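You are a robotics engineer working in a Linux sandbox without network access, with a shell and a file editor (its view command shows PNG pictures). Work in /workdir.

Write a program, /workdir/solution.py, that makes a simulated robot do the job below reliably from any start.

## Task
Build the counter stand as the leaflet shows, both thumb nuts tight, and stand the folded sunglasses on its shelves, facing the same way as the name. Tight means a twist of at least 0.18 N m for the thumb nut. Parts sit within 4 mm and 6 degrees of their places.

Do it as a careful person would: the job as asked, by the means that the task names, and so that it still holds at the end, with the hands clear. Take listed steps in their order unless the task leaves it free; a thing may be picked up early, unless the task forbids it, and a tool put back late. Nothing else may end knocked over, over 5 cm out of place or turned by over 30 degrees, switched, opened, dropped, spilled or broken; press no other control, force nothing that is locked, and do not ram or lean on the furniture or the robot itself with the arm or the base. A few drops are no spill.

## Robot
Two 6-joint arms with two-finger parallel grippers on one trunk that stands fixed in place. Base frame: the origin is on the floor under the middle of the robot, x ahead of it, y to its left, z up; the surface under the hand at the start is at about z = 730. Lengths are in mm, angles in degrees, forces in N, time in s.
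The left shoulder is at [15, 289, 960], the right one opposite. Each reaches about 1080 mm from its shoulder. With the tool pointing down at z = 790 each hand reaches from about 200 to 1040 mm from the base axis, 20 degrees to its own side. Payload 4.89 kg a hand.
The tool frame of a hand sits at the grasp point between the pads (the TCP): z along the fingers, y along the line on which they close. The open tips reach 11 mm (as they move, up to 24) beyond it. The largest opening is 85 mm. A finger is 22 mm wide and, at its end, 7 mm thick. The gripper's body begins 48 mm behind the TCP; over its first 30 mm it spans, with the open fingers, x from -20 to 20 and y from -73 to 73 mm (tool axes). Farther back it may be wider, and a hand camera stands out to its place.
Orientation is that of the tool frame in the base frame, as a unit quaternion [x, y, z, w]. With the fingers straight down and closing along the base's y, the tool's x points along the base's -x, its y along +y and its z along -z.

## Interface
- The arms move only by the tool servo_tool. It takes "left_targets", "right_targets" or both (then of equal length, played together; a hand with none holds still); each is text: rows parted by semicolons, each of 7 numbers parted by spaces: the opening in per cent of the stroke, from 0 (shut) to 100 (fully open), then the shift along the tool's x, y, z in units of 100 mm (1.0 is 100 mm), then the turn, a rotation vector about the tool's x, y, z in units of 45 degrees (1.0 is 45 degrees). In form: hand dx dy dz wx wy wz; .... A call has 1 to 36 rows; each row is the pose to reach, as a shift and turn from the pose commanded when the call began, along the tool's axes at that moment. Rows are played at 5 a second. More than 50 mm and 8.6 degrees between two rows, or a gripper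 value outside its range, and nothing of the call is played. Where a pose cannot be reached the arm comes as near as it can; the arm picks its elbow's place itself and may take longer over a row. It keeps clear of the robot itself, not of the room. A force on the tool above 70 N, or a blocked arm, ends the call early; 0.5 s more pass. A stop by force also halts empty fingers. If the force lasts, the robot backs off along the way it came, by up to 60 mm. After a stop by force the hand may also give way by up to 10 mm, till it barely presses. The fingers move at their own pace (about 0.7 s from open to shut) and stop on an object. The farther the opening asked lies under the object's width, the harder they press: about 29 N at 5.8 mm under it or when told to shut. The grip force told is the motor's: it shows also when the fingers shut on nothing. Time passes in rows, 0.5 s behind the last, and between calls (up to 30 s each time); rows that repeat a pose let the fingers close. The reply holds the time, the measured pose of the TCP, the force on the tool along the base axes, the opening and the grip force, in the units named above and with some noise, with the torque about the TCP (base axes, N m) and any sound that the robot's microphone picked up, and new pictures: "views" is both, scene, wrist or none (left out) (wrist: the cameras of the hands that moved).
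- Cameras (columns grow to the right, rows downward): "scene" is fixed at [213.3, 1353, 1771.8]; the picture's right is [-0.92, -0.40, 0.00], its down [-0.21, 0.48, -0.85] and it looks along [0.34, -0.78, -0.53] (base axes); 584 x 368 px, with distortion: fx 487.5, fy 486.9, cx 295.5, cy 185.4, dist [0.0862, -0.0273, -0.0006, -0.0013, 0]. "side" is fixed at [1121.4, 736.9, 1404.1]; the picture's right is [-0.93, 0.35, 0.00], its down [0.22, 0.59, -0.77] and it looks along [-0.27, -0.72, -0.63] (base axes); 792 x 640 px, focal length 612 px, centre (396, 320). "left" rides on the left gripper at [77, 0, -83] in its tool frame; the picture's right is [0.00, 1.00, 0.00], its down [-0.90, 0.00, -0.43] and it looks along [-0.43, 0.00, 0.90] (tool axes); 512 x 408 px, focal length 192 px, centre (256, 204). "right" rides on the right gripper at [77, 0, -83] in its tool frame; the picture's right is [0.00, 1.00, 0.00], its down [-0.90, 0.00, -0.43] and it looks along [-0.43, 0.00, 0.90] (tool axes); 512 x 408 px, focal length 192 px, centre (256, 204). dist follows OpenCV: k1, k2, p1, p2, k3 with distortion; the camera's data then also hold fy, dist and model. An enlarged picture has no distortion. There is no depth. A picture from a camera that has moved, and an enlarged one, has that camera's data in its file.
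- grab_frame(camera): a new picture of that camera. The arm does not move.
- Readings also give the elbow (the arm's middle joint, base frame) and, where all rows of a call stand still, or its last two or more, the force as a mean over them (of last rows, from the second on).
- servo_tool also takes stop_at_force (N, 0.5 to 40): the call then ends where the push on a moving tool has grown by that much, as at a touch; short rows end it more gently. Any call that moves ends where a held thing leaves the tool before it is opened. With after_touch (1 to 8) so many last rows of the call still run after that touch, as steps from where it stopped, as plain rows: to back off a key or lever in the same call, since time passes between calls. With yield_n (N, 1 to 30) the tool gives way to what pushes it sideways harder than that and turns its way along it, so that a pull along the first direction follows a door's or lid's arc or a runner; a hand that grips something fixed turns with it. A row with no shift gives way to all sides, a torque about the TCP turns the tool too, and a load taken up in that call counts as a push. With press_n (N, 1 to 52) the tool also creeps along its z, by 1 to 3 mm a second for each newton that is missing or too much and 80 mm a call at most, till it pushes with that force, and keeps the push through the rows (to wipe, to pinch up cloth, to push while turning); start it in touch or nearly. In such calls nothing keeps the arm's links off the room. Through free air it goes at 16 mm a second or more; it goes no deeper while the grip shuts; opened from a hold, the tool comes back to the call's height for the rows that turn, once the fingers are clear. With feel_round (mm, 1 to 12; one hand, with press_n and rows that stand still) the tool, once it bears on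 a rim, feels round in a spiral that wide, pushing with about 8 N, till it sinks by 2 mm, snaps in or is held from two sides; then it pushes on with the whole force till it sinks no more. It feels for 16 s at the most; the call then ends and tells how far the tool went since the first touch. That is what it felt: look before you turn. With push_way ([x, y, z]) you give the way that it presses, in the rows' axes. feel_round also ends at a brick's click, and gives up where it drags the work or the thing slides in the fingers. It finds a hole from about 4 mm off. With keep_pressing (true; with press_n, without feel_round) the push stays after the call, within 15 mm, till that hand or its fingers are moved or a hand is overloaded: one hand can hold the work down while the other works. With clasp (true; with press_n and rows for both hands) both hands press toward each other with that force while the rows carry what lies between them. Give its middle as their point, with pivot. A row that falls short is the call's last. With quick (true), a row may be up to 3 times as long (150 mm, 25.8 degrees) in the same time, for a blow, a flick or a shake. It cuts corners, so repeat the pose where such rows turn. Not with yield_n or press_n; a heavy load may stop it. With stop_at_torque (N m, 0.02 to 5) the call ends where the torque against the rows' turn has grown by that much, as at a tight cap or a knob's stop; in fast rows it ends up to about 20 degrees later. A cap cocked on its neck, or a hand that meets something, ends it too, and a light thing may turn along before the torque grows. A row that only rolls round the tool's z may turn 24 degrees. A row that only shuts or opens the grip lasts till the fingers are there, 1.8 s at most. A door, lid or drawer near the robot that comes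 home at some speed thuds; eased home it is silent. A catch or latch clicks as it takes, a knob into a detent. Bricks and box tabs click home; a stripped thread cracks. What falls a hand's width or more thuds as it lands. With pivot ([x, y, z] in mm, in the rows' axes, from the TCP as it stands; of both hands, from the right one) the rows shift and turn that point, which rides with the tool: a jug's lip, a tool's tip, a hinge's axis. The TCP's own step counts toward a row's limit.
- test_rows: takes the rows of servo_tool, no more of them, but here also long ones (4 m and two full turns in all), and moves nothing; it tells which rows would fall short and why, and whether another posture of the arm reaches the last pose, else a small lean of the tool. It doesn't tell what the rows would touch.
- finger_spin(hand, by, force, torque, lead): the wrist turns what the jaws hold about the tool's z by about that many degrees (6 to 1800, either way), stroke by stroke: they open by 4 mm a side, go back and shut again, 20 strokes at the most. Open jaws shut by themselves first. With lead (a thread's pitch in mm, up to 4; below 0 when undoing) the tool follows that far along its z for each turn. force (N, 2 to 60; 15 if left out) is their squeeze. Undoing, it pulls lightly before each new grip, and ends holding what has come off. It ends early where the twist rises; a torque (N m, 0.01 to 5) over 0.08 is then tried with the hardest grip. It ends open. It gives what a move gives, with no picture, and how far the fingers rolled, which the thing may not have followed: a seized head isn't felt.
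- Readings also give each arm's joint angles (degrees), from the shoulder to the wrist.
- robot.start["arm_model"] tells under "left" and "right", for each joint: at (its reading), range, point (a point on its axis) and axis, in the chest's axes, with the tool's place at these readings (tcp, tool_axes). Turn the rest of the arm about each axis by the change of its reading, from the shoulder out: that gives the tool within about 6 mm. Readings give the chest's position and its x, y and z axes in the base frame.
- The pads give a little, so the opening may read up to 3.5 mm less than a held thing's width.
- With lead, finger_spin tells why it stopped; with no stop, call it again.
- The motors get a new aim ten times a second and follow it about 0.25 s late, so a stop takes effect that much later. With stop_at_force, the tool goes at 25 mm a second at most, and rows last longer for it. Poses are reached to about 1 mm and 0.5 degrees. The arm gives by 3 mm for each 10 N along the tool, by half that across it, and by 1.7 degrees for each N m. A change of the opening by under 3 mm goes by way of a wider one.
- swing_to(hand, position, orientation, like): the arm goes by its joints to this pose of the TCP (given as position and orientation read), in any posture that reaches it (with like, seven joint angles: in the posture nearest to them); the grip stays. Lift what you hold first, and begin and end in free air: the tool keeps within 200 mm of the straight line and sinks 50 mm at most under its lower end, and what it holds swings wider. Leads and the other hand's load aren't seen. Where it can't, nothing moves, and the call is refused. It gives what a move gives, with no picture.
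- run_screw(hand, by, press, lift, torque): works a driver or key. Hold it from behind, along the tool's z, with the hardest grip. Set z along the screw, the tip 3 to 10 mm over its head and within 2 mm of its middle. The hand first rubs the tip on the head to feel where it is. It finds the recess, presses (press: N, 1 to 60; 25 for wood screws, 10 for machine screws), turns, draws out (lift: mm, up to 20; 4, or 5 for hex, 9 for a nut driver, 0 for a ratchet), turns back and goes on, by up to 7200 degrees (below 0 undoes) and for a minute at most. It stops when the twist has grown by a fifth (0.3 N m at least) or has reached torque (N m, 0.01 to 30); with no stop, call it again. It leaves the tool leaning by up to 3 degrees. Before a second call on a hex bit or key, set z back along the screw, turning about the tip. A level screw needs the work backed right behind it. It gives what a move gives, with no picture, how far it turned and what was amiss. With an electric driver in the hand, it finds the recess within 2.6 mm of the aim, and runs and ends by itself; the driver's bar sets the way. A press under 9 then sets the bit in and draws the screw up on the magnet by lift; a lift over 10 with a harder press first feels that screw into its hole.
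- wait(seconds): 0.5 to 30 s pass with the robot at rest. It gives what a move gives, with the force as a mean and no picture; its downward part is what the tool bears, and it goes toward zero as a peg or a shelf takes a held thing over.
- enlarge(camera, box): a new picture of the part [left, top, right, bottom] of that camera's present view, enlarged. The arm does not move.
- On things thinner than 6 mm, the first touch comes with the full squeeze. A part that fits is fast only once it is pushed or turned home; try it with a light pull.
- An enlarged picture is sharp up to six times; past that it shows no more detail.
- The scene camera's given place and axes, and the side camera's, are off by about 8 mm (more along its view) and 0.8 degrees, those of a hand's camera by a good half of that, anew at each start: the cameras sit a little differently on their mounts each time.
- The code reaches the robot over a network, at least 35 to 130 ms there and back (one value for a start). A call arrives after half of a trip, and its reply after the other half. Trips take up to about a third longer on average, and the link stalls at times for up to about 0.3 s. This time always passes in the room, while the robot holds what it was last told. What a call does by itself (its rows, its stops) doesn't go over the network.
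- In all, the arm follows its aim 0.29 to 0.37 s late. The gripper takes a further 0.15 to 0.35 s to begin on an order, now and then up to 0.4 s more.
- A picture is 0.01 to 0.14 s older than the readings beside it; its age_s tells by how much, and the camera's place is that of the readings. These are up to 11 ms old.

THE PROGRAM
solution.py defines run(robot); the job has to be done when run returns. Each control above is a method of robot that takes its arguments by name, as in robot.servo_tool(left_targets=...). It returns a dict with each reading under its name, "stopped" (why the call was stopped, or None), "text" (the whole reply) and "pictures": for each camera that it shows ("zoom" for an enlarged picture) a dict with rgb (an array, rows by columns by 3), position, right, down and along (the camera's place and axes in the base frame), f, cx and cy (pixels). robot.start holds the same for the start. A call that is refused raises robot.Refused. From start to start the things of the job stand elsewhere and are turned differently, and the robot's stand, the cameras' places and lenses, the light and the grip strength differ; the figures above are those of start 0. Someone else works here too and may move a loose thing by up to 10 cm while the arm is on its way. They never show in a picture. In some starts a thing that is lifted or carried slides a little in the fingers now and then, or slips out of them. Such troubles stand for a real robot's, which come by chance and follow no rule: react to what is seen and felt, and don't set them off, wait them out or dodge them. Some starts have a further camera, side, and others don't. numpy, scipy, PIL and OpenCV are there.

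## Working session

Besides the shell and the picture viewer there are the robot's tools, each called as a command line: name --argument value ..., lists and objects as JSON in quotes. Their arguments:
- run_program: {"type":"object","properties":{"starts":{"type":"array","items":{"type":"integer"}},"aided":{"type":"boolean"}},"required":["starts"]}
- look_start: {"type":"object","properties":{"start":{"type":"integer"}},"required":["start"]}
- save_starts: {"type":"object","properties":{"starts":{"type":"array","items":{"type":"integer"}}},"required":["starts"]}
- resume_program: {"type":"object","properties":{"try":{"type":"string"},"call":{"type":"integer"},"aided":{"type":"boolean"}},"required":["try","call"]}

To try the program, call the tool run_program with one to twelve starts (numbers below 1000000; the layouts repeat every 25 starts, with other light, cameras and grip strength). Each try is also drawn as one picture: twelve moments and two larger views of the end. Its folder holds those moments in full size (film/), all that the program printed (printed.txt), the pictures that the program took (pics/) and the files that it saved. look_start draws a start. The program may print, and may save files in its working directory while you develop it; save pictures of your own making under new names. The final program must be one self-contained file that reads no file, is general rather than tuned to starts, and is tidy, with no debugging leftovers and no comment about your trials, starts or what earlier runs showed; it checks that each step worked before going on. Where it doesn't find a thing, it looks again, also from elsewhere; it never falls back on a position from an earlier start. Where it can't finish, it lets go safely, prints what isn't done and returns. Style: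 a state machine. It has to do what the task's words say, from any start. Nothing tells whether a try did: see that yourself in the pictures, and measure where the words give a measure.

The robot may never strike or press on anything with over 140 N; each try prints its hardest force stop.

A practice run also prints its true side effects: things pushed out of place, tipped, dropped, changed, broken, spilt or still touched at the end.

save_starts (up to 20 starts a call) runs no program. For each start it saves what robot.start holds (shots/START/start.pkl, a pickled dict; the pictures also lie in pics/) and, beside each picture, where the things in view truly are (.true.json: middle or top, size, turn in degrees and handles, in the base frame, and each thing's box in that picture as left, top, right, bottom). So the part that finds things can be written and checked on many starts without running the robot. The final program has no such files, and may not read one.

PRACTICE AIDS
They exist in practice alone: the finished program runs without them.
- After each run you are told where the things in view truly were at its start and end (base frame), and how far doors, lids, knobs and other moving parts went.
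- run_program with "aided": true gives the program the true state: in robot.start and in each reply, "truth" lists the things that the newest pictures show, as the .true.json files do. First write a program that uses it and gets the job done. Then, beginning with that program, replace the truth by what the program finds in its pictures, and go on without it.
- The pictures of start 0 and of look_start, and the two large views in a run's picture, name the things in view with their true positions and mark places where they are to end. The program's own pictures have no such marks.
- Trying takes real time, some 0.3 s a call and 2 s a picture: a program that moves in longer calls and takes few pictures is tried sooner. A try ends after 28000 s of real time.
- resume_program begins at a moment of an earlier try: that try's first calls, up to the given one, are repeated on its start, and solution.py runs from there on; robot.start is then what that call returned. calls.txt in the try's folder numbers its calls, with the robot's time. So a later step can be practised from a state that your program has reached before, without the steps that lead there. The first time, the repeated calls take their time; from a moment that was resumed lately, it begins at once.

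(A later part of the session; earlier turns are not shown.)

```bash
cd /workdir; cat src/d_vision.py
```

```text
# ---------------------------------------------------------------------------- vision

FRAME_SIZE = np.array([512, 408])
FOCAL = 191.8
EDGE_WAYS = 8
FOUND = 0.2
MOUNT_DOUBT = np.array([4, 4, 8, 0.5, 0.5, 0.5])
CONTRASTS = {"brass": ("black", "slate"), "orange": ("black", "slate"), "maple": ("black", "slate"),
             "black": ("maple",), "white": ("black", "maple"), "glass": ("slate",)}


def ramp(values, zero, one):
    return np.clip((values - zero) / (one - zero), 0, 1)


def all_of(*shares):
    return np.minimum.reduce(shares)


def shifted(shifts):
    """Frames from rows of three shifts and three turns."""
    return frame(shifts[..., :3], shifts[..., 3:])


def sample(image, pixels):
    """The image's values between its pixels."""
    rows = pixels.reshape(-1, pixels.shape[-2], 2).astype(np.float32)
    values = cv2.remap(image, rows, None, cv2.INTER_LINEAR, borderMode=cv2.BORDER_REPLICATE)
    return values.reshape(pixels.shape[:-1] + image.shape[2:])


def tangents_of(edges):
    return unit(np.cross(edges[:, 1], edges[:, 2]))


def showing(edges, eyes):
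    """How plainly edges show from the eyes (in their own frame): 1 on the outline, less on a crease."""
    first, second = (eyes @ edges[:, side].T > (edges[:, 0] * edges[:, side]).sum(-1) for side in (1, 2))
    return (first ^ second) + np.float32(0.5) * (first & second & ((edges[:, 1] * edges[:, 2]).sum(-1) < 0.7))


class Picture:
    """A picture from a hand camera, with the boxes of the robot that may hide things in it."""

    def __init__(self, data, arm, screens):
        self.rgb, self.arm, self.tool, self.screens = data["rgb"], arm, arm.tool, screens
        self.focal, self.centre = data["f"], np.array([data["cx"], data["cy"]]) - 0.5
        self.size = np.array(self.rgb.shape[1::-1])

    @property
    def smooth(self):
        return cv2.GaussianBlur(self.rgb.astype(np.float32), (0, 0), 0.8) + 6

    @property
    def tone(self):
        return np.log(self.smooth)

    @property
    def camera(self):
        return self.camera_with(self.arm.errors)

    def camera_with(self, errors):
        return self.tool @ CAMERA_MOUNT @ shifted(errors)

    def pixels(self, local):
        """Where points in the camera's frame show."""
        return self.focal * local[..., :2] / np.maximum(local[..., 2:], 1) + self.centre

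    def project(self, points):
        return self.pixels(carry(inv(self.camera), points))

    def within(self, pixels, margin=3):
        return ((pixels > margin) & (pixels < self.size - 1 - margin)).all(-1)

    def rays(self, pixels):
        local = np.concatenate([(pixels - self.centre) / self.focal, np.ones_like(pixels[..., :1])], -1)
        return local @ self.camera[:3, :3].T

    def depths(self, boxes):
        """The depth of the nearest box at each pixel."""
        grid = np.stack(np.meshgrid(*(np.arange(1.5, size, 4) for size in self.size)), -1)
        depths = np.full(grid.shape[:2], 1e4, np.float32)
        for shape, corners in zip(boxes, carry(inv(self.camera) @ boxes, CUBE)):
            if corners[:, 2].max() > 0:
                pixels = self.pixels(corners) / 4
                (left, top), (right, bottom) = np.clip([pixels.min(0) - 1, pixels.max(0) + 2], 0, 1e4).astype(int)
                part = np.s_[top:bottom, left:right]
                hits = first_hit(self.camera[None, :3, 3], self.rays(grid[part]), shape[None])
                depths[part] = np.minimum(depths[part], hits)
        return cv2.resize(cv2.erode(depths, np.ones((2, 2))), self.size, interpolation=cv2.INTER_NEAREST)

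    def tint(self, colour):
        """For each pixel, from 0 to 1, how well it fits a material. Colours count relative to the table's."""
        red, light, blue = np.moveaxis(self.tone - self.arm.table_tone, -1, 0)
        red, blue = red - light, blue - light
        match colour:
            case "table":
                return all_of(ramp(abs(blue), 0.07, 0.045), ramp(abs(red), 0.05, 0.03), ramp(light, -0.7, -0.5))
            case "maple":
                return all_of(ramp(red - blue, 0.08, 0.14), ramp(red, 0.025, 0.05), ramp(red, 0.22, 0.15),
                              ramp(blue, -0.33, -0.25))
            case "slate":
                return all_of(ramp(blue - red, 0.16, 0.23), ramp(light, -1.5, -1.2))
            case "black":
                glossy = all_of(ramp(blue, 0.02, 0.045), ramp(light, -0.1, -0.3), ramp(blue - red, 0.23, 0.17))
                return np.maximum(all_of(ramp(light, -0.8, -1.2), ramp(blue, -0.1, 0)), glossy)
            case "brass":
                glaring = all_of(ramp(light, 0.2, 0.3), ramp(blue, -0.04, -0.09), ramp(red, 0.04, 0.02))
                return np.maximum(all_of(ramp(blue, -0.17, -0.33), ramp(red + 0.15 * blue, 0.22, 0.14)), glaring)
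            case "orange":
                return ramp(red + 0.15 * blue, 0.14, 0.3)
            case "paper":
                paper = all_of(ramp(blue, 0.025, 0.045), ramp(light, -0.7, -0.5), ramp(blue - red, 0.15, 0.11))
                return cv2.morphologyEx(cv2.medianBlur(paper, 5), cv2.MORPH_CLOSE, self.disc(90))
            case "white":
                plain = cv2.morphologyEx(cv2.GaussianBlur(blue, (0, 0), 1.5), cv2.MORPH_OPEN, self.disc(40))
                return all_of(ramp(blue - np.clip(plain, -0.02, 0.03), 0.015, 0.04), ramp(light, -0.95, -0.7))
            case "glass":
                return 1 - np.maximum(self.tint("table"), 0.5 * all_of(self.tint("slate"), ramp(light, -1, -0.8)))
            case "pit":
                depth = cv2.morphologyEx(light, cv2.MORPH_BLACKHAT, self.disc(40))
                return all_of(ramp(depth, 0.1, 0.3), ramp(blue, 0.06, 0.02), ramp(red, 0.08, 0.05))

    def disc(self, size):
        """A patch that covers about `size` of the table."""
        return np.ones([int(size * self.focal / (self.camera[2, 3] - TABLE_HEIGHT)) | 1] * 2, np.uint8)

    def relief(self):
        """The picture scaled so that its grain has slopes of about 1, and less where it is bright."""
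        smooth = self.smooth
        grain = max(np.percentile(np.abs(np.gradient(smooth, axis=1)), 35), 0.12)
        return np.log(smooth + 100) * np.float32(100 / grain)

    def edge_distances(self):
        """For each of the ways an edge can run, each pixel's distance from the nearest such edge, in quarter pixels."""
        dx, dy = (cv2.Sobel(self.relief, cv2.CV_32F, *order) for order in ((1, 0), (0, 1)))
        edges = cv2.Canny(dx.astype(np.int16), dy.astype(np.int16), 36, 72, L2gradient=True) > 0
        ways = np.arctan2(2 * (dx * dy).sum(-1), (dx ** 2 - dy ** 2).sum(-1)) / 2 + np.pi / 2
        near = [edges & (np.cos(2 * (ways - k * np.pi / EDGE_WAYS)) > 0.75) for k in range(EDGE_WAYS)]
        distances = (cv2.distanceTransform((~mask).astype(np.uint8), cv2.DIST_L2, 3) for mask in near)
        return np.array([np.minimum(4 * np.minimum(plane, 64) + 0.5, 255).astype(np.uint8) for plane in distances])

    def edge_matches(self, edges, pose, reach, boxes):
        """Seeks the plain edges of a thing within `reach`: their points, normals, image places and weights."""
        eye = place_of(self.camera)
        points = carry(pose, edges[:, 0])
        pixels = self.project(points)
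        ways = self.project(points + tangents_of(edges) @ pose[:3, :3].T) - pixels
        scales = self.focal / np.maximum((points - eye) @ self.camera[:3, 2], 1)
        weights = showing(edges, place_of(inv(pose) @ self.camera)) * self.within(pixels, 5) * length(ways) / scales
        live = weights > 0.15
        live[live] = ~hidden(eye, points[live], boxes)
        if not live.any():
            return None
        pixels, ways, scales = pixels[live], unit(ways[live]), scales[live]
        normals, span = ways[:, ::-1] * (1, -1), np.maximum(reach * scales, 2.0)
        shares = np.linspace(-1, 1, 25)
        line = pixels[:, None] + np.multiply.outer(span, shares)[..., None] * normals[:, None]
        low, high = (sum(sample(self.relief, line + (aside * ways + side * normals)[:, None])
                         for aside in (-1.5, 0, 1.5)) for side in (-0.5, 0.5))
        slopes = length(high - low) / 3
        before, middle, after = slopes[:, :-2], slopes[:, 1:-1], slopes[:, 2:]
        merits = ((middle > before) & (middle >= after) & (middle > 4.5)) * np.sqrt(middle) * np.exp(-shares[1:-1] ** 2)
        best = np.arange(len(line)), merits.argmax(1)
        fine = (before - after)[best] / np.minimum(2 * (before + after - 2 * middle)[best], -1e-9)
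        offsets = span * (shares[1:-1][best[1]] + np.clip(fine, -0.5, 0.5) * (shares[1] - shares[0]))
        found = (merits[best] > 0) * ramp(middle[best], 3, 25)
        return Matches(self, edges[live, 0], normals / np.hypot(0.25 * scales, 0.45)[:, None],
                       pixels + offsets[:, None] * normals, weights[live], found)


@dataclass
class Matches:
    """Points on a thing's edges and where a picture shows them. The normals scale pixels to likely errors.

    They are `on_hand` if the points are given in the frame of the tool that carries the camera.
    """
    picture: Picture
    points: np.ndarray
    normals: np.ndarray
    pixels: np.ndarray
    weights: np.ndarray
    found: np.ndarray
    on_hand: bool = False

    def misses(self, poses, errors):
        poses = self.picture.tool if self.on_hand else poses
        local = carry(inv(self.picture.camera_with(errors)) @ poses, self.points)
        return ((self.picture.pixels(local) - self.pixels) * self.normals).sum(-1)


class View:
    """A picture made ready to judge poses of one shape by its colour and its edges."""

    def __init__(self, picture, shape, depths, bare):
        """`depths` are those of the other things; `bare` marks where the background is plain."""
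        self.picture, self.shape, self.depths = picture, shape, depths
        gain = 2 * picture.tint(shape.colour) - 1 if shape.colour else 0 * depths
        self.gain = np.where(bare, gain, np.minimum(gain, 0.2))
        self.edge_gain = np.where(bare, 1, 0.6).astype(np.float32)
        self.spill = np.maximum(gain, 0) * bare
        self.likely = self.gain > 0.4
        self.keep(shape.edges, shape.faces, np.zeros((0, 3)))

    def keep(self, edges, faces, halo):
        """Takes samples of the shape's edges and faces, and of the points round it, to judge by."""
        rng = np.random.default_rng(0)
        self.edges, self.faces, self.halo = (rng.permutation(rows)[:240].astype(np.float32)
                                             for rows in (edges, faces, halo))
        self.mean_area = length(self.shape.faces[:, 1]).sum() / 4 * len(self.faces) / len(faces)

    def focus(self, pose):
        """Leaves out what the shape itself hides at about this pose, and adds points just beyond its outline."""
        eye, solids = place_of(inv(pose) @ self.picture.camera), self.shape.solids
        edges, faces = (rows[~hidden(eye, rows[:, 0] + 1.5 * unit(rows[:, 1:].sum(1)), solids)]
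                        for rows in (self.shape.edges, self.shape.faces))
        halo = edges[:, 0] + (2 + 2 * length(eye) / self.picture.focal) * unit(edges[:, 1:].sum(1))
        if len(edges) and len(faces):
            self.keep(edges, faces, halo[np.isinf(first_hit(eye[None], halo - eye, grown(solids, 1)))])

    def proposals(self, rest, heights, tilt, count, rng):
        """Shifts that put some point of the shape on a patch of its colour.

        The shape lies as in `rest`, with its middle at one of the heights, and is propped up by about `tilt`.
        """
        pixels = np.argwhere(self.likely)[:, ::-1].astype(float)
        if not len(pixels):
            return np.zeros((0, 6))
        turns = about(Z, rng.uniform(-180, 180, count)) @ frame(turn=rng.normal(size=(count, 3)) * (tilt, tilt, 0))
        corners = carry(rest, self.shape.corners)
        heights = rng.choice(heights, count) + corners[:, 2].min() - carry(turns, corners)[..., 2].min(1)
        points = carry(turns @ rest, rng.choice(self.faces[:, 0], count)[:, None])[:, 0]
        eye, rays = place_of(self.picture.camera), self.picture.rays(rng.choice(pixels, count))
        places = eye + rays * ((heights + points[:, 2] - eye[2]) / rays[:, 2])[:, None] - points
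        return np.column_stack([places, turn_of(turns)])

    def locate(self, relative, points):
        """For each pose and point: the ray's slopes, the depth, the pixel's index and whether it is in sight."""
        picture = self.picture
        x, y, depth = np.moveaxis(relative[:, :3, :3] @ points.T + relative[:, :3, 3:], 1, 0)
        depth = np.maximum(depth, 1)
        slopes, seen, index = (x / depth, y / depth), depth > 20, 0
        for slope, centre, size, stride in zip(slopes, picture.centre, picture.size, (1, picture.size[0])):
            pixel = (slope * float(picture.focal) + float(centre + 0.5)).astype(np.int32)
            seen &= (pixel > 1) & (pixel < size - 2)
            index = index + pixel * np.int32(stride)
        index *= seen
        return slopes, depth, index, seen & (depth < self.depths.take(index) + 3)

    def agreement(self, poses, tolerance):
        """For each pose: how much speaks for it, and how much of the shape is in sight (about 1 if all)."""
        relative = (inv(self.picture.camera) @ poses).astype(np.float32)
        middles = carry(relative, self.shape.middle[None])[:, 0]
        margin = -0.7 * self.shape.radius * self.picture.focal / np.maximum(middles[:, 2:], 20)
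        live = self.picture.within(self.picture.pixels(middles), margin)
        scores, relative = np.zeros((2, len(poses))), relative[live]
        eyes = place_of(inv(relative))

        (right, down), depth, index, seen = self.locate(relative, self.edges[:, 0])
        dx, dy, dz = np.moveaxis(relative[:, :3, :3] @ tangents_of(self.edges).T, 1, 0)
        dx, dy = dx - dz * right, dy - dz * down
        bins = (np.arctan2(dy, dx) * (EDGE_WAYS / np.pi) + 2 * EDGE_WAYS + 0.5).astype(np.int32) % EDGE_WAYS
        distances = self.picture.edge_distances.take(bins * self.depths.size + index) / np.float32(4)
        hits = np.maximum(1 - distances / (float(tolerance * self.picture.focal) / depth + 1.5), -0.3)
        weights = showing(self.edges, eyes) * np.hypot(dx, dy)
        weights *= seen / (weights.sum(1, keepdims=True) + 1e-9)
        scores[:, live] = (weights * hits * self.edge_gain.take(index)).sum(1), weights.sum(1)

        *_, index, seen = self.locate(relative, self.faces[:, 0])
        areas = seen * np.maximum(eyes @ self.faces[:, 1].T - (self.faces[:, 0] * self.faces[:, 1]).sum(-1), 0)
        scale = 1 / (self.mean_area * length(middles[live]))
        scores[:, live] += scale * (areas * self.gain.take(index)).sum(1), scale * areas.sum(1)

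        *_, index, seen = self.locate(relative, self.halo)
        scores[0, live] -= (seen * self.spill.take(index)).sum(1) / (len(self.halo) + 1)
        return scores / 2


@dataclass
class Guess:
    """A shape's supposed pose, and how far it may be off along and about the axes of a pivot."""
< truncated lines 284-348 >
...= (np.concatenate([match.found for match in matches]) > 0) & (np.abs(misses) < 2)
                quality = np.average(hits, weights=np.concatenate([match.weights for match in matches]))
        return Fit(self.poses(shift), quality)


@dataclass
class Fit:
    """A measured pose, the share of its edges that were found, how well it agrees and how much of it shows."""
    pose: np.ndarray
    quality: float = 0.0
    agreement: float = 0.0
    sight: float = 0.0

    @property
    def worth(self):
        return self.agreement * min(2 * self.sight, 1)

    @property
    def merit(self):
        """Like the worth, for the choice among fits to the same pictures."""
        return self.agreement * self.sight / (self.sight + 1)

    @property
    def plausible(self):
        return self.worth > 0.12


class Scene:
    """The table and the things on it, and the ways to find them in pictures."""

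    def __init__(self):
        self.table = TABLE_HEIGHT
        self.table_outline, self.table_front = None, 450.0
        self.things = []

    def named(self, name):
        return [thing for thing in self.things if thing.name == name]

    @property
    def foot(self):
        return self.named("foot")[0]

    def solids(self, *without):
        solids = [thing.pose @ thing.shape.solids for thing in self.things if thing not in without]
        return np.concatenate([np.zeros((0, 4, 4)), *solids])

    def find_table(self, pictures):
        """Learns the table's colour in each camera, and its outline where the leaflet's easel leaves it in sight."""
        grid = np.stack(np.meshgrid(np.arange(400.0, 1500, 5), np.arange(-1100.0, 1100, 5), self.table), -1)[:, :, 0]
        middle = grid[(np.abs(grid - (850, -50, self.table)) < (200, 450, 1)).all(-1)]
        for arm in {picture.arm for picture in pictures}:
            own = [(picture, picture.project(middle)) for picture in pictures if picture.arm is arm]
            tones = np.concatenate([sample(picture.tone, pixels[None])[0, picture.within(pixels)]
                                    for picture, pixels in own])
            arm.table_tone = np.median(tones - tones[:, 1:2], 0) + np.median(tones[:, 1])
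        self.discover("easel", pictures)
        top = np.zeros(grid.shape[:2], np.uint8)
        for picture in pictures:
            pixels, clear = picture.project(grid), picture.depths(grown(self.solids(), 15)) > 5000
            top |= (sample(picture.tint("table") * clear, pixels) > 0.5) & picture.within(pixels)
        _, labels, sizes, _ = cv2.connectedComponentsWithStats(cv2.morphologyEx(top, cv2.MORPH_OPEN, np.ones((7, 7))))
        top = (labels > 0) & (sizes[labels, -1] > sizes[1:, -1].max() / 10)
        self.table_outline, self.table_front = cv2.convexHull(grid[top, :2].astype(np.float32)), grid[top, 0].min()

    def inland(self, point):
        """How far a point lies within the table's outline."""
        return cv2.pointPolygonTest(self.table_outline, (float(point[0]), float(point[1])), True)

    def table_mask(self, picture):
        """Where a picture shows the table top, or things in front of it."""
        corners = np.insert(self.table_outline[:, 0], 2, self.table, 1)
        local = carry(inv(picture.camera), np.concatenate(np.linspace(corners, np.roll(corners, 1, 0), 20)))
        mask = np.zeros(picture.size[::-1], np.uint8)
        if (local[:, 2] > 15).sum() > 2:
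            cv2.fillConvexPoly(mask, cv2.convexHull(picture.pixels(local[local[:, 2] > 15]).astype(np.int32)), 1)
        return cv2.erode(mask, np.ones((9, 9))) > 0

    def views(self, shape, pictures, *without):
        """The pictures made ready for a shape, allowing for all things but those named."""
        unlike = CONTRASTS.get(shape.colour, ()) + ("pit",)
        plain = [thing for thing in self.things if thing.shape.colour in unlike]
        rest = [thing for thing in self.things if thing not in plain]
        aloft = shape in (EASEL, PADS) or any(picture.arm.load in without for picture in pictures)
        views = []
        for picture in pictures:
            robot = picture.depths(picture.screens)
            clutter, backdrop = (picture.depths(self.solids(*without, *others)) for others in (plain, rest))
            bare = (clutter > 5000) & ((robot > 5000) | ("black" in unlike))
            if not aloft:
                bare &= self.table_mask(picture) | (backdrop < 5000)
            views.append(View(picture, shape, np.minimum.reduce([robot, clutter, backdrop]), bare))
        return views

    def find(self, shape, pictures, *without, fallen=False):
        """The best place for a shape: upright on the table or, if it has fallen, lying or leaning anywhere."""
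        if not fallen:
            return self.scan(self.views(shape, pictures, *without), without, frame(), [self.table])
        levels = [self.table] + [base.corners[:, 2].max() for base in self.named("foot") + self.named("block")]
        looks = {look: self.views(look, pictures, *without) for look in [shape] + [FLAT_MIRROR] * (shape is MIRROR)}
        lying, leaning = (max((self.scan(looks[look], without, rest, levels, tilt)
                               for look in looks for rest in look.rests), key=Fit.merit.fget) for tilt in (0, 20))
        return leaning if leaning.merit > lying.merit + 0.06 else lying

    def scan(self, views, without, rest, levels, tilt=0):
        """The best fit of the views' shape, lying as in `rest` on one of the levels, propped up by about `tilt`."""
        shape, rng = views[0].shape, np.random.default_rng(2)
        middle = carry(rest, shape.middle[None])[0]
        rest, areas = frame(-middle) @ rest, np.sqrt([view.likely.sum() for view in views])
        counts = 3000 * len(levels) * areas / (areas.sum() + 1e-9)
        shifts = np.concatenate([view.proposals(rest, levels + middle[2], tilt, int(count) + 1, rng)
                                 for view, count in zip(views, counts)])
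        free = np.array([1, 1, tilt > 0, tilt > 0, tilt > 0, 1])
        scatter = (3 + shape.radius / 25) * np.repeat([1, 80 / shape.radius], 3)
        anywhere, fits = Guess(shape, rest, frame(), np.full(6, 1e4)), [Fit(frame())]
        while len(shifts) and len(fits) < 3 and fits[-1].worth < 0.4:
            best = anywhere.search(views, shifts, scatter * free)
            guess = self.resting(shape, anywhere.poses(best), 5)
            fit = self.confirm(replace(guess, doubt=np.repeat(guess.doubt[[0, 5]], 3) * free), views, without)
            fits.append(fit if self.credible(shape, fit, without) else Fit(fit.pose))
            shifts = shifts[length(shifts[:, :3] - best[:3]) > 2 * shape.radius]
        return max(fits, key=Fit.merit.fget)

    def credible(self, shape, fit, without):
        """Whether a shape so placed is borne by something, sinks into nothing and would look as it does."""
        room = clearance(fit.pose @ shape.solids, self.solids(*without), 5)
        borne = room < 4 or carry(fit.pose, shape.corners)[:, 2].min() < self.table + 5
        if shape is FLAT_MIRROR:
            return borne and room > -11 and lies_flat(fit.pose)
        return borne and room > -4 and (shape is not MIRROR or fit.quality > 0.7)

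    def resting(self, shape, pose, doubt):
        """The guess that a shape lies on the table near a pose."""
        pivot = frame(carry(pose, shape.middle[None])[0])
        return Guess(shape, pose, pivot, np.array([doubt, doubt, 0, 0, 0, min(60 * doubt / shape.radius, 20)]))

    def confirm(self, guess, views, without):
        views = [copy.copy(view) for view in views if view.agreement(guess.pose[None], 1)[1, 0] > 0]
        if not views:
            return Fit(guess.pose)
        for view in views:
            view.focus(guess.pose)
        pictures, boxes = [view.picture for view in views], self.solids(*without)
        fit = max((guess.polish(pictures, boxes, shift) for shift in (guess.search(views), np.zeros(6))),
                  key=lambda fit: fit.quality)
        score, fit.sight = sum(view.agreement(fit.pose[None], 1)[:, 0] for view in views)
        fit.agreement = score / max(fit.sight, 0.05)
        return fit

    def measure(self, guess, pictures, *without):
        """The pose near a guess that the pictures show."""
        if guess.shape is MIRROR and lies_flat(guess.pose):
            guess = replace(guess, shape=FLAT_MIRROR)
        return self.confirm(guess, self.views(guess.shape, pictures, *without), without)

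    def expected(self, thing, doubt):
        """The guess that a thing is still about where it was."""
        if not thing.carrier:
            return self.resting(thing.shape, thing.pose, doubt)
        shifts = (0.3, 1, 1) if thing.shape is MIRROR else [doubt] * 3
        return Guess(thing.shape, thing.pose, thing.pose @ along(Z, 14), np.array([*shifts, 1.5, 1.5, 2]))

    def riders(self, thing):
        return [other for other in self.things if other.carrier is thing]

    def relocate(self, thing, pictures, fallen=False):
        """Updates the poses of a thing and of its riders. Tells how plainly the pictures show it, if at all."""
        riders = self.riders(thing)
        fit = self.measure(self.expected(thing, 3), pictures, thing)
        if fallen or fit.worth < 0.4 and fit.sight > 0.3 and not thing.carrier:
            elsewhere = self.find(thing.shape, pictures, thing, *riders, fallen=fallen)
            if elsewhere.worth > max(fit.worth + (0.12 if thing.carrier or not fallen else 0), FOUND):
                fit, thing.carrier, thing.rise, thing.unsure = elsewhere, None, Thing.rise, thing.name in MARKS
                if thing.shape is BLOCK:
                    fit.pose = min(fit.pose @ about(Z, [0, 180]), key=lambda pose: apart(pose, thing.pose)[1])
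                if thing.shape is MIRROR:
                    fit.pose = min(fit.pose @ FLIPS["mirror"], key=lambda pose: pose[0, 2] - 2 * pose[2, 2])
        if fit.plausible:
            for rider in riders:
                rider.pose = fit.pose @ inv(thing.pose) @ rider.pose
            thing.pose = fit.pose
        return fit.plausible * fit.worth

    def lacking(self, name):
        wanted = max(1, sum(step.name == name for step in STEPS))
        return wanted - len(self.named(name))

    def discover(self, name, pictures, fallen=False):
        """Adds the things of a name that are still lacking, as far as the pictures show them."""
        for _ in range(self.lacking(name)):
            fit = self.find(SHAPES[name], pictures, fallen=fallen)
            if fit.worth > FOUND:
                self.things.append(Thing(name, fit.pose, unsure=name in MARKS))
                if name == "block":
                    self.unpack(self.things[-1], pictures)

    def spot_foot(self, picture):
        """The foot's pose, if a picture shows its four holes."""
        _, _, sizes, middles = cv2.connectedComponentsWithStats((picture.tint("pit") > 0.5).astype(np.uint8))
        eye, rays = place_of(picture.camera), picture.rays(middles)
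        depths = (self.table + FOOT_HEIGHT - eye[2]) / rays[:, 2]
        areas = sizes[:, 4] * (depths / picture.focal) ** 2 / -rays[:, 2]
        compact = sizes[:, 4] > 0.3 * sizes[:, 2:4].max(1) ** 2
        holes = (eye + rays * depths[:, None])[(areas > 120) & (areas < 600) & compact]
        for left, right in itertools.permutations(holes - FOOT_HEIGHT * Z, 2):
            x = unit(right - left)
            pose = frame_of_axes((left + right) / 2, x, np.cross(Z, x), Z) @ along(Y, -FOOT_HOLES[0, 1])
            if length(carry(pose, np.insert(FOOT_HOLES, 2, FOOT_HEIGHT, 1))[:, None] - holes).min(1).max() < 8:
                return pose
        return None

    def unpack(self, block, pictures):
        """Adds the parts that stand in the block, which also tell which way round it is."""
        options = []
        for pose in block.pose @ about(Z, [0, 180]):
            parts = [Thing(name, pose @ place, block, 26) for name, place in BLOCK_PLACES]
            fits = [self.measure(self.expected(part, 1.5), pictures) for part in parts]
            options.append((sum(fit.worth for fit in fits), pose, parts, fits))
        _, block.pose, parts, fits = max(options, key=lambda option: option[0])
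        self.things += [part for part, fit in zip(parts, fits) if fit.agreement > 0]

    def find_pads(self, picture):
        """Finds a hand's own pads in its picture, as landmarks for the fit of its camera's error."""
        picture.screens = picture.screens[:0]
        guess = Guess(PADS, picture.tool, picture.tool, np.repeat([6, 0.6], 3))
        fit = self.measure(guess, [picture])
        if fit.quality > 0.7:
            match = guess.matches(picture, fit.pose, 1, picture.screens)
            picture.arm.landmarks = [replace(match, weights=8 * match.weights, on_hand=True)]

    def calibrate(self, pictures):
        """Fits the errors of the arms, and the foot's pose, to pictures of the foot."""
        spotted = {picture: pose for picture in pictures if (pose := self.spot_foot(picture)) is not None}
        if not spotted:
            return False
        poses = np.array(list(spotted.values()))
        pose = poses[length(place_of(poses)[:, None] - place_of(poses)).sum(1).argmin()]
        others = self.named("foot")
        boxes, arms = self.solids(*others), list(dict.fromkeys(picture.arm for picture in pictures))
        guess = Guess(FOOT, pose, pose, np.array([10, 10, 3, 0.05, 0.05, 3]))
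        singles = {picture: self.measure(self.resting(FOOT, own, 3), [picture], *others)
                   for picture, own in spotted.items()}
        matches = [guess.matches(picture, fit.pose, 3, boxes) for picture, fit in singles.items()]
        shift = guess.adjust(list(filter(None, matches)), np.zeros(6), 12, arms)[0]
        fit = guess.polish(pictures, boxes, shift, (6, 4, 3, 2, 1.5, 1, 1), arms)
        self.things = [thing for thing in self.things if thing not in others] + [Thing("foot", fit.pose)]
        return fit.quality > 0.5

    def markings(self, thing, pose, pictures):
        """How far the pictures show the marks of a thing where this pose has them (below zero: they are missing)."""
        signs = []
        for picture, mark in itertools.product(pictures, MARKS[thing.name]):
            points, eye = carry(pose, np.array([mark.points, mark.points + mark.aside])), place_of(picture.camera)
            if unit(points.mean((0, 1, 2)) - eye) @ pose[:3, :3] @ mark.inward > 0.35:
                pixels, screens = picture.project(points), np.concatenate([picture.screens, self.solids(thing)])
                seen = (picture.within(pixels) & ~hidden(eye, points, screens)).all((0, 1))
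                if seen.mean() > 0.4:
                    on, beside = sample(picture.tone, pixels)[..., 1].mean(1)
                    signs.append(np.median(np.abs(on - beside)[seen]) / mark.contrast)
        return np.clip(np.array(signs) - 1, -1, 1).sum()
```

```bash
cd /workdir; cat dev/log.py dev/drop.py dev/t24.py dev/lg.sh dev/ed.py; cat dev/t6.py | head -80; nproc; free -g
```

```text
import pickle,time,traceback,builtins,sys
np.set_printoptions(precision=1,suppress=True,linewidth=190)
NM={'concrete foot':'foot','drilled block':'block','grooved upright':'upright','long maple post':'long post','short maple post':'short post','mirror panel':'mirror','name board':'board','small shelf':'shelf','thumb nut':'nut','sample sunglasses':'glasses'}
NAME={id(v):k for k,v in SHAPES.items()}; NAME[id(STUD)]='stud'; NAME[id(PADS)]='pads'; NAME[id(HELD_MIRROR)]='mirror'
class Dev(Job):
    truth=[]; cases=[]; pics={}; t=0; state=''; notes=[]; quiet=False
    def work(self):
        for n in 'survey align_cameras choose identify approach slide take carry_on put_down put_back hand_over mount tighten release inspect search recover give_up'.split():
            def wrap(f,n=n):
                def g():
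                    self.state=n; c0=time.process_time()
                    if n not in('choose','carry_on'): print('%4.0f %s %s'%(self.t,n.upper(),self.step.name if self.step else ''))
                    if n in('put_back','slide','search','recover','give_up'): self.notes.append('%.0f %s %s'%(self.t,n,self.step.name if self.step else ''))
                    try: return f()
                    except (Trouble,self.robot.Refused) as e: self.notes.append('%.0f %s: %s'%(self.t,n,str(e)[:90])); raise
                    except Exception: self.notes.append('BUG '+traceback.format_exc()[-500:]); raise
                    finally:
                        p=self.plan
                        if n in('choose','carry_on') and p: print('     plan',self.step.name,p.arm.name,p.action,'%.1f'%p.cost,'spot',p.grip.spot,'w',p.grip.width,'skew %.0f'%length(turn_of(p.grip.skew)),'lean %.0f'%np.degrees(np.arccos(np.clip(-p.grip.tool[2,2],-1,1))),'cpu %.0f'%(time.process_time()-c0))
                        if n in('survey','align_cameras'): print('     cam',[a.errors.round(2).tolist() for a in self.arms],'foot',[t.pose[:3,3] for t in self.named('foot')],len(self.things))
                g.__name__=n; return g
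            setattr(self,n,wrap(getattr(self,n)))
        super().work()
    def call(self,control,**a):
        R=self.robot; me=self
        class P:
            Refused=R.Refused
            def __getattr__(s,k):
                def f(**a):
                    r=getattr(R,k)(**a); me.t=r.get('t',me.t)
                    if k=='servo_tool': me.last=r['text']
                    if r.get('pictures') and r.get('truth') is not None: me.truth=[t for t in r['truth'] if t['name'] in NM]
                    h='left' if 'left_targets' in a else 'right'
                    snd=[l for l in r['text'].split('\n') if 'heard' in l]
                    if snd: me.notes.append('%.0f %s %s'%(me.t,me.state,snd[0]))
                    if r.get('stopped') or snd or 'press_n' in a or (me.state=='tighten' and 'stop_at_torque' in a):
                        A=me.arms[h=='right']; z=''
                        if me.step and me.state in('mount','tighten') and A.hold is not None:
                            T=frame(r[h+'_position'],np.degrees(Rotation.from_quat(r[h+'_orientation']).as_rotvec())); d=inv(me.seat(me.step))@T@inv(A.hold if A.load else A.grip.tool); z='at %s %.0f'%(place_of(d),turn_of(d)[2])
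                        print('       >',(r.get('stopped') or '-').split('hand): ')[-1][:48],*snd,z,'F',np.array(r[h+'_force']),'tz',r[h+'_torque'][2],'w',r[h+'_gripper_width'],r[h+'_finger_force'],{k:v for k,v in a.items() if k.startswith(('stop','press'))})
                    return r
                return f
        self.robot=P()
        try: return super().call(control,**a)
        finally: self.robot=R
    def look(self,arm,points,margin=.12):
        p=super().look(arm,points,margin); p.n=len(self.pics); p.truth=self.truth
        self.pics[p.n]=dict(png=cv2.imencode('.png',p.rgb)[1],arm=arm.name,screens=p.screens,mount=p.tool@CAMERA_MOUNT,focal=p.focal,centre=p.centre,truth=self.truth,t=self.t,new=True)
        return p
    def travel(self,arm,tool,opening=None):
        try: super().travel(arm,tool,opening)
        except Trouble as e:
            if 'arrive' in str(e): print('     ARRIVE',apart(arm.tool,tool),arm.joints,arm.solve(tool)[0],[l for l in self.last.split('\n') if not l.startswith(('left_','right_','chest'))])
            raise
    def clasp(self,arm,thing,grip):
        try: super().clasp(arm,thing,grip)
        finally: print('     clasp w',arm.width,arm.squeeze,'F',arm.force)
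    def vs(self,shape,pose,pictures):
        n=NAME[id(shape)].replace('orange ','').replace('white ',''); c=[t for p in pictures for t in p.truth if NM[t['name']]==n]
        if not c: return ''
        mid=carry(pose,(shape.middle*(1,n!='glasses',1))[None])[0]; t=min(c[::-1],key=lambda t:round(length(t['centre']-mid),1))
        return '| true %s yaw %.0f tilt %d'%((t['centre']-mid),(t['yaw']-np.degrees(np.arctan2(pose[1,0],pose[0,0]))+180)%360-180,t['tilt'])
    def keep(self,kind,shape,pictures,without,fit,**kw):
        self.cases.append(dict(kind=kind,state=self.state,t=self.t,shape=NAME[id(shape)],pics=[p.n for p in pictures],things=[(t.name,t.pose.copy(),t in without) for t in self.things],
            cams={a.name:(a.errors.copy(),a.table_tone) for a in self.arms},outline=self.table_outline,fit=dict(fit.__dict__),**kw))
        return '     #%d %s %s q%.2f a%.2f s%.2f'%(len(self.cases)-1,kind,NAME[id(shape)],fit.quality,fit.agreement,fit.sight)
    def measure(self,guess,pictures,*without):
        f=super().measure(guess,pictures,*without); d=inv(guess.pivot)@f.pose@inv(guess.pose)@guess.pivot
        s=self.keep('measure',guess.shape,pictures,without,f,guess=(guess.pose,guess.pivot,guess.doubt))
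        if self.state not in('survey','align_cameras'): print(s,'shift',place_of(d),turn_of(d),self.vs(guess.shape,f.pose,pictures))
        return f
    def find(self,shape,pictures,*without,**kw):
        f=super().find(shape,pictures,*without,**kw); print(self.keep('find',shape,pictures,without,f,**kw),'at',place_of(f.pose),'up',f.pose[2,:3],self.vs(shape,f.pose,pictures)); return f
    def calibrate(self,pictures):
        ok=super().calibrate(pictures)
        if not self.named('foot'): print('     no foot'); return ok
        self.keep('calibrate',FOOT,pictures,[],Fit(self.foot.pose)); print('     calibrated',ok,self.vs(FOOT,self.foot.pose,pictures)); return ok
    def markings(self,*a):
        v=super().markings(*a); print('     markings %.2f'%v); return v
def run(robot):
    j=Dev(robot)
    try: j.work()
    except Exception: print(traceback.format_exc()[-1500:])
    pickle.dump((j.cases,j.pics),open('cases.pkl','wb'))
    import resource
    print(' '*2500+'\nt=%.0f done %d/12 rss %d cpu %.0f'%(j.t,len(j.done),resource.getrusage(0).ru_maxrss/1024,time.process_time()),*j.notes[:22],sep='\n')

class Dev(Dev):
    rng=None
    def align_cameras(self):
        r=super().align_cameras()
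        self.pending=list(DROPS); self.rng=np.random.default_rng(int(self.arms[0].base[2]*7+self.foot.pose[0,3]*100))
        for i,s in enumerate(STEPS):
            if i not in KEEP: self.done[s]=Thing(s.name,frame((3000,0,0)))
        return r
    def inspect(self):
        self.done={s:t for s,t in self.done.items() if t in self.things}
        return super().inspect()
    def play(self,arm,tools,opening=None,**o):
        if arm.load and not o and len(tools)>10 and self.state in('mount','hand_over','put_down') and STEPS.index(self.step) in self.pending and self.origin.pose[2,2]>.9:
            self.pending.remove(STEPS.index(self.step)); k=min(int(self.rng.integers(5,13)),len(tools)-4)
            super().play(arm,tools[:k],opening); self.notes.append('%.0f DROP %s at %s'%(self.t,arm.load.name,place_of(arm.load.pose)))
            return super().play(arm,tools[k:k+3],min(arm.width+12,85))
        return super().play(arm,tools,opening,**o)
from t6 import *
import glob
np.set_printoptions(precision=1,suppress=True,linewidth=200)
def mirror_cases():
    for f in sorted(glob.glob('/workdir/runs/0[12][0-9]_start*/cases.pkl')):
        run=f.split('/')[-2]
        if int(run[:3])<18 or 'mirror slipped' not in open(f.replace('cases.pkl','printed.txt')).read(): continue
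        C,raw=pickle.load(open(f,'rb')); best=None; first=None
        for i,k in enumerate(C):
            if k['kind']=='find' and k['shape']=='mirror':
                T=[t for n in k['pics'] for t in raw[n]['truth'] if t['name']=='mirror panel']
                if not T: continue
                first=first or T[-1]['centre']
                if length(np.subtract(first,T[-1]['centre']))>3: break
                e=length(carry(k['fit']['pose'],MIRROR.middle[None])[0]-T[-1]['centre'])
                if not best or e<best[0]: best=(e,i,k['fit']['pose'])
        if best and best[0]<8:
            c=cell_of(run,best[1]); m=c.named('mirror')[0]; m.pose=min(best[2]@FLIPS['mirror'],key=lambda p:p[0,2]-2*p[2,2]); m.carrier=None; m.rise=15
            for t in c.things:
                if t.name in('upright','short post','long post'): t.carrier=None
            yield run,c,m
def levers(inset,bite,slack,tilts):
    spots=[((x,0,z),0) for x in(-58.5+inset,58.5-inset) for z in(12,38,65,92,118)]+[((x,0,z),0) for x in(-46,-23,0,23,46) for z in(inset,130-inset)]
    G=[]
    for g in grips_across(Y,4,spots,[bite],leans=range(-180,180,15)):
        if unit(MIRROR.middle-g.spot)@g.tool[:3,2]>0.3:
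            for t in tilts:
                for s in(-1,1): G.append(replace(g,slack=slack,skew=frame(g.spot,g.tool[:3,0]*t*s)@frame(np.negative(g.spot))))
    return MIRROR.admitted(G)
if __name__=='__main__':
  sets={t:levers(8,6,22,[t]) for t in(15,25,32,40,48)}; print({t:len(g) for t,g in sets.items()})
  for run,c,m in mirror_cases():
    P=Planner(c,m,STEPS[8]); out=[]
    for t,G in sets.items():
        G=[g.taken() for g in G if (m.pose@g.taken().tool)[2,2]<-0.1]
        out.append('%d:%s'%(t,[int(np.isfinite(visit_costs(a,m.pose[None],G,P.obstacles,80)).sum()) for a in c.arms]))
    p=P.from_table()
    print(run,carry(m.pose,MIRROR.middle[None])[0],'slope %.0f'%np.degrees(np.arccos(abs(m.pose[2,1]))),*out,'old plan',p and p.action,flush=True)
#!/bin/bash
grep -v '^\.$' /workdir/runs/$1/printed.txt | grep -v '^ *$' | grep -v stop_at_torque | cut -c1-170
def sub(path,*pairs):
    path='/workdir/'+path; s=open(path).read()
    for a,b in pairs:
        assert s.count(a)==1,(path,a,s.count(a))
        s=s.replace(a,b)
    open(path,'w').write(s)
"""planner on a logged state"""
from t3 import *
def cell_of(run,i=-1):
    C,_=pickle.load(open(f'/workdir/runs/{run}/cases.pkl','rb')); k=C[i]
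    c=Cell(FR(start(int(run.split('start')[1])%25))); c.table_outline=k['outline']; c.table_front=c.table_outline[:,0,0].min(); c.things=[Thing(n,p) for n,p,w in k['things']]
    b=c.named('block')[0]
    for t in c.things:
        if t.name in('upright','mirror','short post','long post') and length(place_of(inv(b.pose)@t.pose)[:2])<110: t.carrier,t.rise=b,26
    return c
def desc(g): return 'spot %s lean %.0f'%(g.spot,np.degrees(np.arctan2(-g.tool[0,2] if abs(g.tool[1,1])>.5 else -g.tool[1,2],-g.tool[2,2])))
def diag(c,th,st):
    P=Planner(c,th,st); pk=P.picks(th.shape.grips)
    for a in c.arms:
        g,k=pk.get(a,([],[])); e,ek=P.endings[a]
        print(' ',a.name,'picks',len(g),[(desc(x),round(y,1)) for x,y in list(zip(g,k))[:4]]); print('      ends',len(e),[(desc(x),round(y,1)) for x,y in list(zip(e,ek))[:4]])
    p=P.from_table(); print('  plan',p and (p.action,p.cost))
if __name__=='__main__':
    c=cell_of('015_start24'); diag(c,c.named('mirror')[0],STEPS[8])
    c=cell_of('015_start17'); diag(c,c.named('nut')[0],STEPS[4])
    for s,k in((14,2),(14,3),(18,8)):
        c=mkcell(s); left=list(c.things)
        for st in STEPS[:k]:
            th=[t for t in left if t.name==st.name][0]; left.remove(th); th.pose=c.foot.pose@st.seat
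        for th in left:
            if th.name==STEPS[k].name: print(s,k,th.name,th.pose[:3,3],turn_of(th.pose)[2],'foot',c.foot.pose[:3,3],turn_of(c.foot.pose)[2]); diag(c,th,STEPS[k])
2
               total        used        free      shared  buff/cache   available
Mem:               3           0           3           0           0           3
Swap:              0           0           0
```

```bash
cd /workdir; bash dev/lg.sh 026_start325 | awk '/IDENTIFY/{c++} c>=1 && c<=2' | cut -c1-150 | head -90; tail -25 runs/026_start325/printed.txt | cut -c1-200
```

```text
 592 IDENTIFY upright
     #77 measure upright q0.89 a0.67 s1.57 shift [ 0.9  0.1 -0.8] [-0.2  0.1 -0.1] | true [-0.2  0.3  0. ] yaw 89 tilt 179
     #78 measure upright q0.88 a0.67 s1.57 shift [ 0.9  0.1 -0.8] [-0.2  0.1 -0.1] | true [-0.2  0.2 -0. ] yaw 89 tilt 179
     markings 0.00
     markings 0.00
     markings -5.56
     markings 0.00
     markings 0.00
     markings 0.00
     markings -4.59
     markings 0.00
     #79 measure upright q0.85 a0.66 s1.47 shift [-0.2 -0.   0.2] [ 0.2 -0.1 -0.1] | true [-0.  -0.3  0.2] yaw 89 tilt 179
     #80 measure upright q0.86 a0.66 s1.47 shift [-0.1 -0.   0.2] [ 0.2 -0.1 -0.1] | true [-0.  -0.3  0.2] yaw 89 tilt 179
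     markings 0.00
     markings 0.00
     markings -2.94
     markings -1.48
     markings 0.00
     markings -2.97
     markings -1.64
     markings 0.00
     #81 measure upright q0.91 a0.66 s1.56 shift [-0.2 -0.2 -0.1] [-0.1  0.1  0.1] | true [ 0.2 -0.4  0.2] yaw 89 tilt 179
     #82 measure upright q0.91 a0.66 s1.56 shift [-0.2 -0.2 -0.1] [-0.1  0.1  0.1] | true [ 0.2 -0.4  0.2] yaw 89 tilt 179
     markings 0.00
     markings 0.00
     markings -5.95
     markings 0.00
     markings 0.00
     markings 0.00
     markings -4.75
     markings 0.00
     #83 measure upright q0.78 a0.56 s1.62 shift [ 0.1  0.2 -0. ] [-0. -0.  0.] | true [-0.1 -0.5  0.1] yaw 89 tilt 179
     #84 measure upright q0.78 a0.56 s1.62 shift [ 0.1  0.2 -0. ] [-0.  0.  0.] | true [-0.1 -0.5  0.1] yaw 89 tilt 179
     markings -1.39
     markings 0.00
     markings -2.78
     markings -1.55
     markings -2.76
     markings -2.94
     markings -1.60
     markings 0.00
identify: it can't be made out which way round the upright is
 657 RECOVER upright
 657 PUT_BACK upright
     #85 measure upright q0.95 a0.77 s1.64 shift [-1.  -0.   0.6] [0.1 0.  0.1] | true [0.6 0.2 0.7] yaw 90 tilt 180
     #86 measure upright q0.94 a0.78 s1.64 shift [-1.1 -0.   0.7] [0.  0.1 0.1] | true [0.6 0.2 0.8] yaw 90 tilt 180
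       > the force on the tool changed by as much as was   F [ 0.   0.7 -0.9] tz 0.02 w 17.9 24.8 {'stop_at_force': 2.5}
     plan upright right seat 0.0 spot (0, 0, 162) w 18 skew 0 lean 0 cpu 0
 689 APPROACH upright
     #87 measure upright q0.83 a0.68 s0.64 shift [1.7 0.3 0. ] [ 0.   0.  -0.4] | true [-0.7 -0.3  0. ] yaw 90 tilt 180
 697 TAKE upright
     #88 measure upright q0.75 a0.53 s0.68 shift [-0.2  0.2  0. ] [ 0.  0. -0.] | true [-0.5 -0.5  0. ] yaw 90 tilt 180
     clasp w 17.8 24.7 F [ 0.5 -0.5  0. ]
     plan upright right seat 0.0 spot (0, 0, 162) w 18 skew 0 lean 0 cpu 0
 707 MOUNT upright
     #89 measure upright q0.76 a0.59 s1.59 shift [ 1.  -0.  -0.1] [-0.1 -0.1 -0.2] | true [-0.3  0.1  0.2] yaw 90 tilt 180
     #90 measure upright q0.76 a0.60 s1.59 shift [ 1.  -0.  -0.1] [-0.1 -0.1 -0.2] | true [-0.3  0.1  0.2] yaw 90 tilt 180
 720 IDENTIFY upright
     #91 measure upright q0.84 a0.56 s1.51 shift [-0.2  0.3  0.3] [-0.2  0.1 -0.1] | true [ 0.2 -0.3  0.6] yaw 90 tilt 180
     #92 measure upright q0.84 a0.56 s1.51 shift [-0.2  0.3  0.3] [-0.2  0.1 -0.1] | true [ 0.2 -0.3  0.6] yaw 90 tilt 180
     markings -3.51
     markings 0.00
     markings -0.47
     markings 0.00
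     markings -1.73
     markings 0.00
     markings -3.04
     markings 0.00
     #93 measure upright q0.75 a0.57 s1.53 shift [-0.3 -0.2  0.2] [ 0.3 -0.1 -0.2] | true [-0.5 -0.4  0.7] yaw 90 tilt 180
     #94 measure upright q0.75 a0.57 s1.53 shift [-0.3 -0.2  0.2] [ 0.3 -0.1 -0.1] | true [-0.5 -0.4  0.7] yaw 90 tilt 180
     markings -3.35
     markings 0.00
     markings 0.00
     markings -1.60
     markings -1.71
     markings -3.16
     markings 0.00
     markings 0.00
     #95 measure upright q0.83 a0.56 s1.52 shift [ 0.3 -0.  -0.3] [-0.1  0.1  0. ] | true [-0.3 -0.1  0.5] yaw 90 tilt 180
     #96 measure upright q0.83 a0.56 s1.52 shift [ 0.3 -0.  -0.3] [-0.1  0.1  0. ] | true [-0.3 -0.1  0.5] yaw 90 tilt 180
     markings -3.32
     markings 0.00
     markings 0.31
     markings 0.00
     markings -1.73
     markings 0.00
     markings -2.82
     markings 0.00
     #97 measure upright q0.87 a0.62 s1.51 shift [-0.2  0.   0.2] [0. 0. 0.] | true [-0.2 -0.2  0.8] yaw 90 tilt 180
     #98 measure upright q0.87 a0.62 s1.51 shift [-0.2  0.   0.2] [0. 0. 0.] | true [-0.2 -0.2  0.8] yaw 90 tilt 180
The stand is built and the sunglasses stand on it.
                                                                                                                                                                                                        
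t=1424 done 5/12 rss 222 cpu 447
314 mount: the upright slipped out of the hand
314 recover upright
319 search upright
429 take: the fingers did not find the upright
429 recover upright
439 search upright
657 identify: it can't be made out which way round the upright is
657 recover upright
657 put_back upright
781 identify: it can't be made out which way round the upright is
781 recover upright
845 identify: it can't be made out which way round the upright is
845 recover upright
910 identify: it can't be made out which way round the upright is
910 recover upright
910 put_back upright
962 mount heard: thud
962 mount: the upright slipped out of the hand
962 recover upright
967 search upright
1250 DROP mirror at [778.9 -20.2 961.1]
1251 mount heard: thud
```

```bash
cd /workdir; cat dev/fake.py; cat dev/t3.py | head -60
```

```text
"""kinematic stand-in robot with mocked vision, to catch errors before a real run"""
import sys; sys.path[:0]=['/workdir','/workdir/dev']
import os,pickle,numpy as np,importlib,io,contextlib
import off
import solution as S
class Fake:
    class Refused(Exception): pass
    def __init__(s,n,slip=None):
        s.start=pickle.load(open(f'/workdir/shots/{n}/start.pkl','rb')); s.r={k:v for k,v in s.start.items() if k not in('pictures','arm_model')}; s.n=0; s.r['text']=''
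        s.T={h:S.Arm(h,s.start).tool for h in('left','right')}; s.W=[(t.name,t.pose) for t in off.things(n)]+[('easel',S.frame((1020,265,730),(0,0,-92)))]; s.turned=0; s.w={}; s.slip=slip; s.worst=99
    def servo_tool(s,left_targets=None,right_targets=None,**k):
        j=s.job; h='left' if left_targets else 'right'; arm=j.arms[h=='right']; R=np.array([[float(x) for x in r.split()] for r in (left_targets or right_targets).split(';')]); assert len(R)<=36
        F=np.concatenate([[np.eye(4)],S.frame(R[:,1:4]*100,R[:,4:]*45)]); d,a=S.apart(F[:-1],F[1:]); q=3 if k.get('quick') else 1; assert d.max()<=50*q and a.max()<=8.6*q,(d.max(),a.max())
        m=arm.solve(s.T[h]@F)[1].min()
        if m<-.5: print('   !! margin %.1f in'%m,j.state)
        if arm.load:
            x=S.carry(s.T[h]@F@S.inv(arm.hold),arm.load.shape.middle[None])[:,0,0]; key=S.STEPS.index(j.step); s.lo=getattr(s,'lo',{})
            if x.min()<min(670,j.origin.pose[0,3]-10): s.lo[key]=int(min(x.min(),s.lo.get(key,999)))
        s.T[h]=s.T[h]@F[-1]; s.r['t']+=.2*len(R)+.7; s.n+=1; s.r['stopped']=None; o=R[-1,0]*.85
        if arm.load and k.get('stop_at_force',99)<7:
            floor=j.seat(j.step)[2,3]+6*(j.step.name=='nut') if j.state=='mount' else j.origin.pose[2,3] if j.state in('put_back','give_up') else 730
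            z=(s.T[h]@S.inv(arm.hold))[2,3]
            if z<floor: s.T[h][2,3]+=floor-z; s.r['stopped']='force'
        if 'stop_at_torque' in k:
            s.turned+=a.sum()
            if s.turned>1800: s.r['stopped']='torque'
        elif j.state!='tighten': s.turned=0
        if j.state in('take','tighten'): s.w[h]=j.plan.grip.width
        if j.state=='hand_over' and arm is not j.plan.arm: s.w[h]=j.plan.next_grip.width
        if s.slip and arm.load and j.state=='mount' and j.step.name==s.slip: s.slip=None; s.w[h]=0; s.r['stopped']='left the tool'
        w=s.w.get(h,0); s.r[h+'_gripper_width']=max(o,w); s.r[h+'_finger_force']=float(np.clip(5*(w-o),0,29))
        s.r[h+'_position']=s.T[h][:3,3].copy(); s.r[h+'_orientation']=S.Rotation.from_matrix(s.T[h][:3,:3]).as_quat()
        s.r[h+'_joint angles']=np.insert(arm.solve(s.T[h])[0],2,0)
        return dict(s.r)
    def wait(s,seconds): s.r['t']+=seconds; return dict(s.r,stopped=None)
    def enlarge(s,camera,box):
        C=s.T[camera]@S.CAMERA_MOUNT; s.pics=getattr(s,'pics',0)+1
        return dict(text='',stopped=None,pictures={'zoom':dict(rgb=np.zeros((40,50,3),np.uint8),position=C[:3,3],right=C[:3,0],down=C[:3,1],along=C[:3,2],f=300,cx=256,cy=204)})
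def find(self,shape,pictures,*w,**k):
    for n,p in f.W:
        if S.SHAPES[n] is shape and not any(t.name==n and np.allclose(t.pose,p) for t in self.things): return S.Fit(p,1,.7,1)
    return S.Fit(np.eye(4))
def measure(self,g,p,*w):
    ok=self.state!='survey' or any(S.SHAPES[n] is g.shape and S.apart(q,g.pose)[0]<5 for n,q in f.W)
    return S.Fit(g.pose,1,.7 if ok else -.3,1)
def table(self,p): self.table_front=600.; self.discover('easel',p); self.table_outline=S.cv2.convexHull(np.float32([(600,-720),(1300,-720),(1300,520),(600,520)]))
S.Scene.find=find; S.Scene.measure=measure; S.Scene.find_table=table; S.Scene.calibrate=lambda s,p:bool(s.named('foot')) or not s.things.append(S.Thing('foot',dict(f.W)['foot']))
S.Scene.find_pads=lambda s,p:None
S.Scene.markings=lambda s,b,pose,p: 1. if np.allclose(pose,b.pose) else 0.
os.chdir('/tmp')
for n in eval(sys.argv[1]):
    f=Fake(n,*sys.argv[2:3]); f.job=j=S.Dev(f); j.notes=[]; j.cases=[]; j.pics={}; out=io.StringIO(); t0=S.time.time()
    with contextlib.redirect_stdout(out):
        try: j.work()
        except Exception: j.notes.append(S.traceback.format_exc()[-1200:])
    open(f'/tmp/fake{n}.txt','w').write(out.getvalue())
    print(n,'done',len(j.done),'t %.0f calls %d pics %d cpu %.0f'%(f.r['t'],f.n,f.pics,S.time.time()-t0),j.notes[:6],getattr(f,'lo',0),[l for l in out.getvalue().split('\n') if '!!' in l][:4],flush=True)
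from off import *
class FR:
    def __init__(s,st): s.start=st
def mkcell(s):
    c=Cell(FR(start(s))); c.things=things(s)
    pts=np.concatenate([carry(t.pose,t.shape.corners) for t in c.things])[:,:2].astype(np.float32)
    c.table_outline=cv2.convexHull(np.float32([(600,-720),(1300,-720),(1300,520),(600,520)]))
    c.table_front=600.
    c.things.append(Thing('easel',frame((1020,265,730),(0,0,-92))))
    return c
if __name__=='__main__':
  for s in eval(sys.argv[1]):
    c=mkcell(s); left=list(c.things); out=[]; t0=time.time()
    for st in STEPS:
        ps=[(Planner(c,th,st).from_table(),th) for th in left if th.name==st.name]
        p,th=min(ps,key=lambda x:x[0].cost if x[0] else 999)
        left.remove(th)
        out.append('%s%s%s%.1f'%(p.arm.name[0].upper(),{'seat':'','put down':'-put','hand over':'-hand%d'%p.pose[0,3],'slide':'-slide'}[p.action],'*'*(not np.allclose(p.grip.skew,np.eye(4))),p.cost) if p else '[%s NONE]'%st.name)
        th.pose=c.foot.pose@st.seat
    print(s,' '.join(out),'%.1fs'%(time.time()-t0),flush=True)
```

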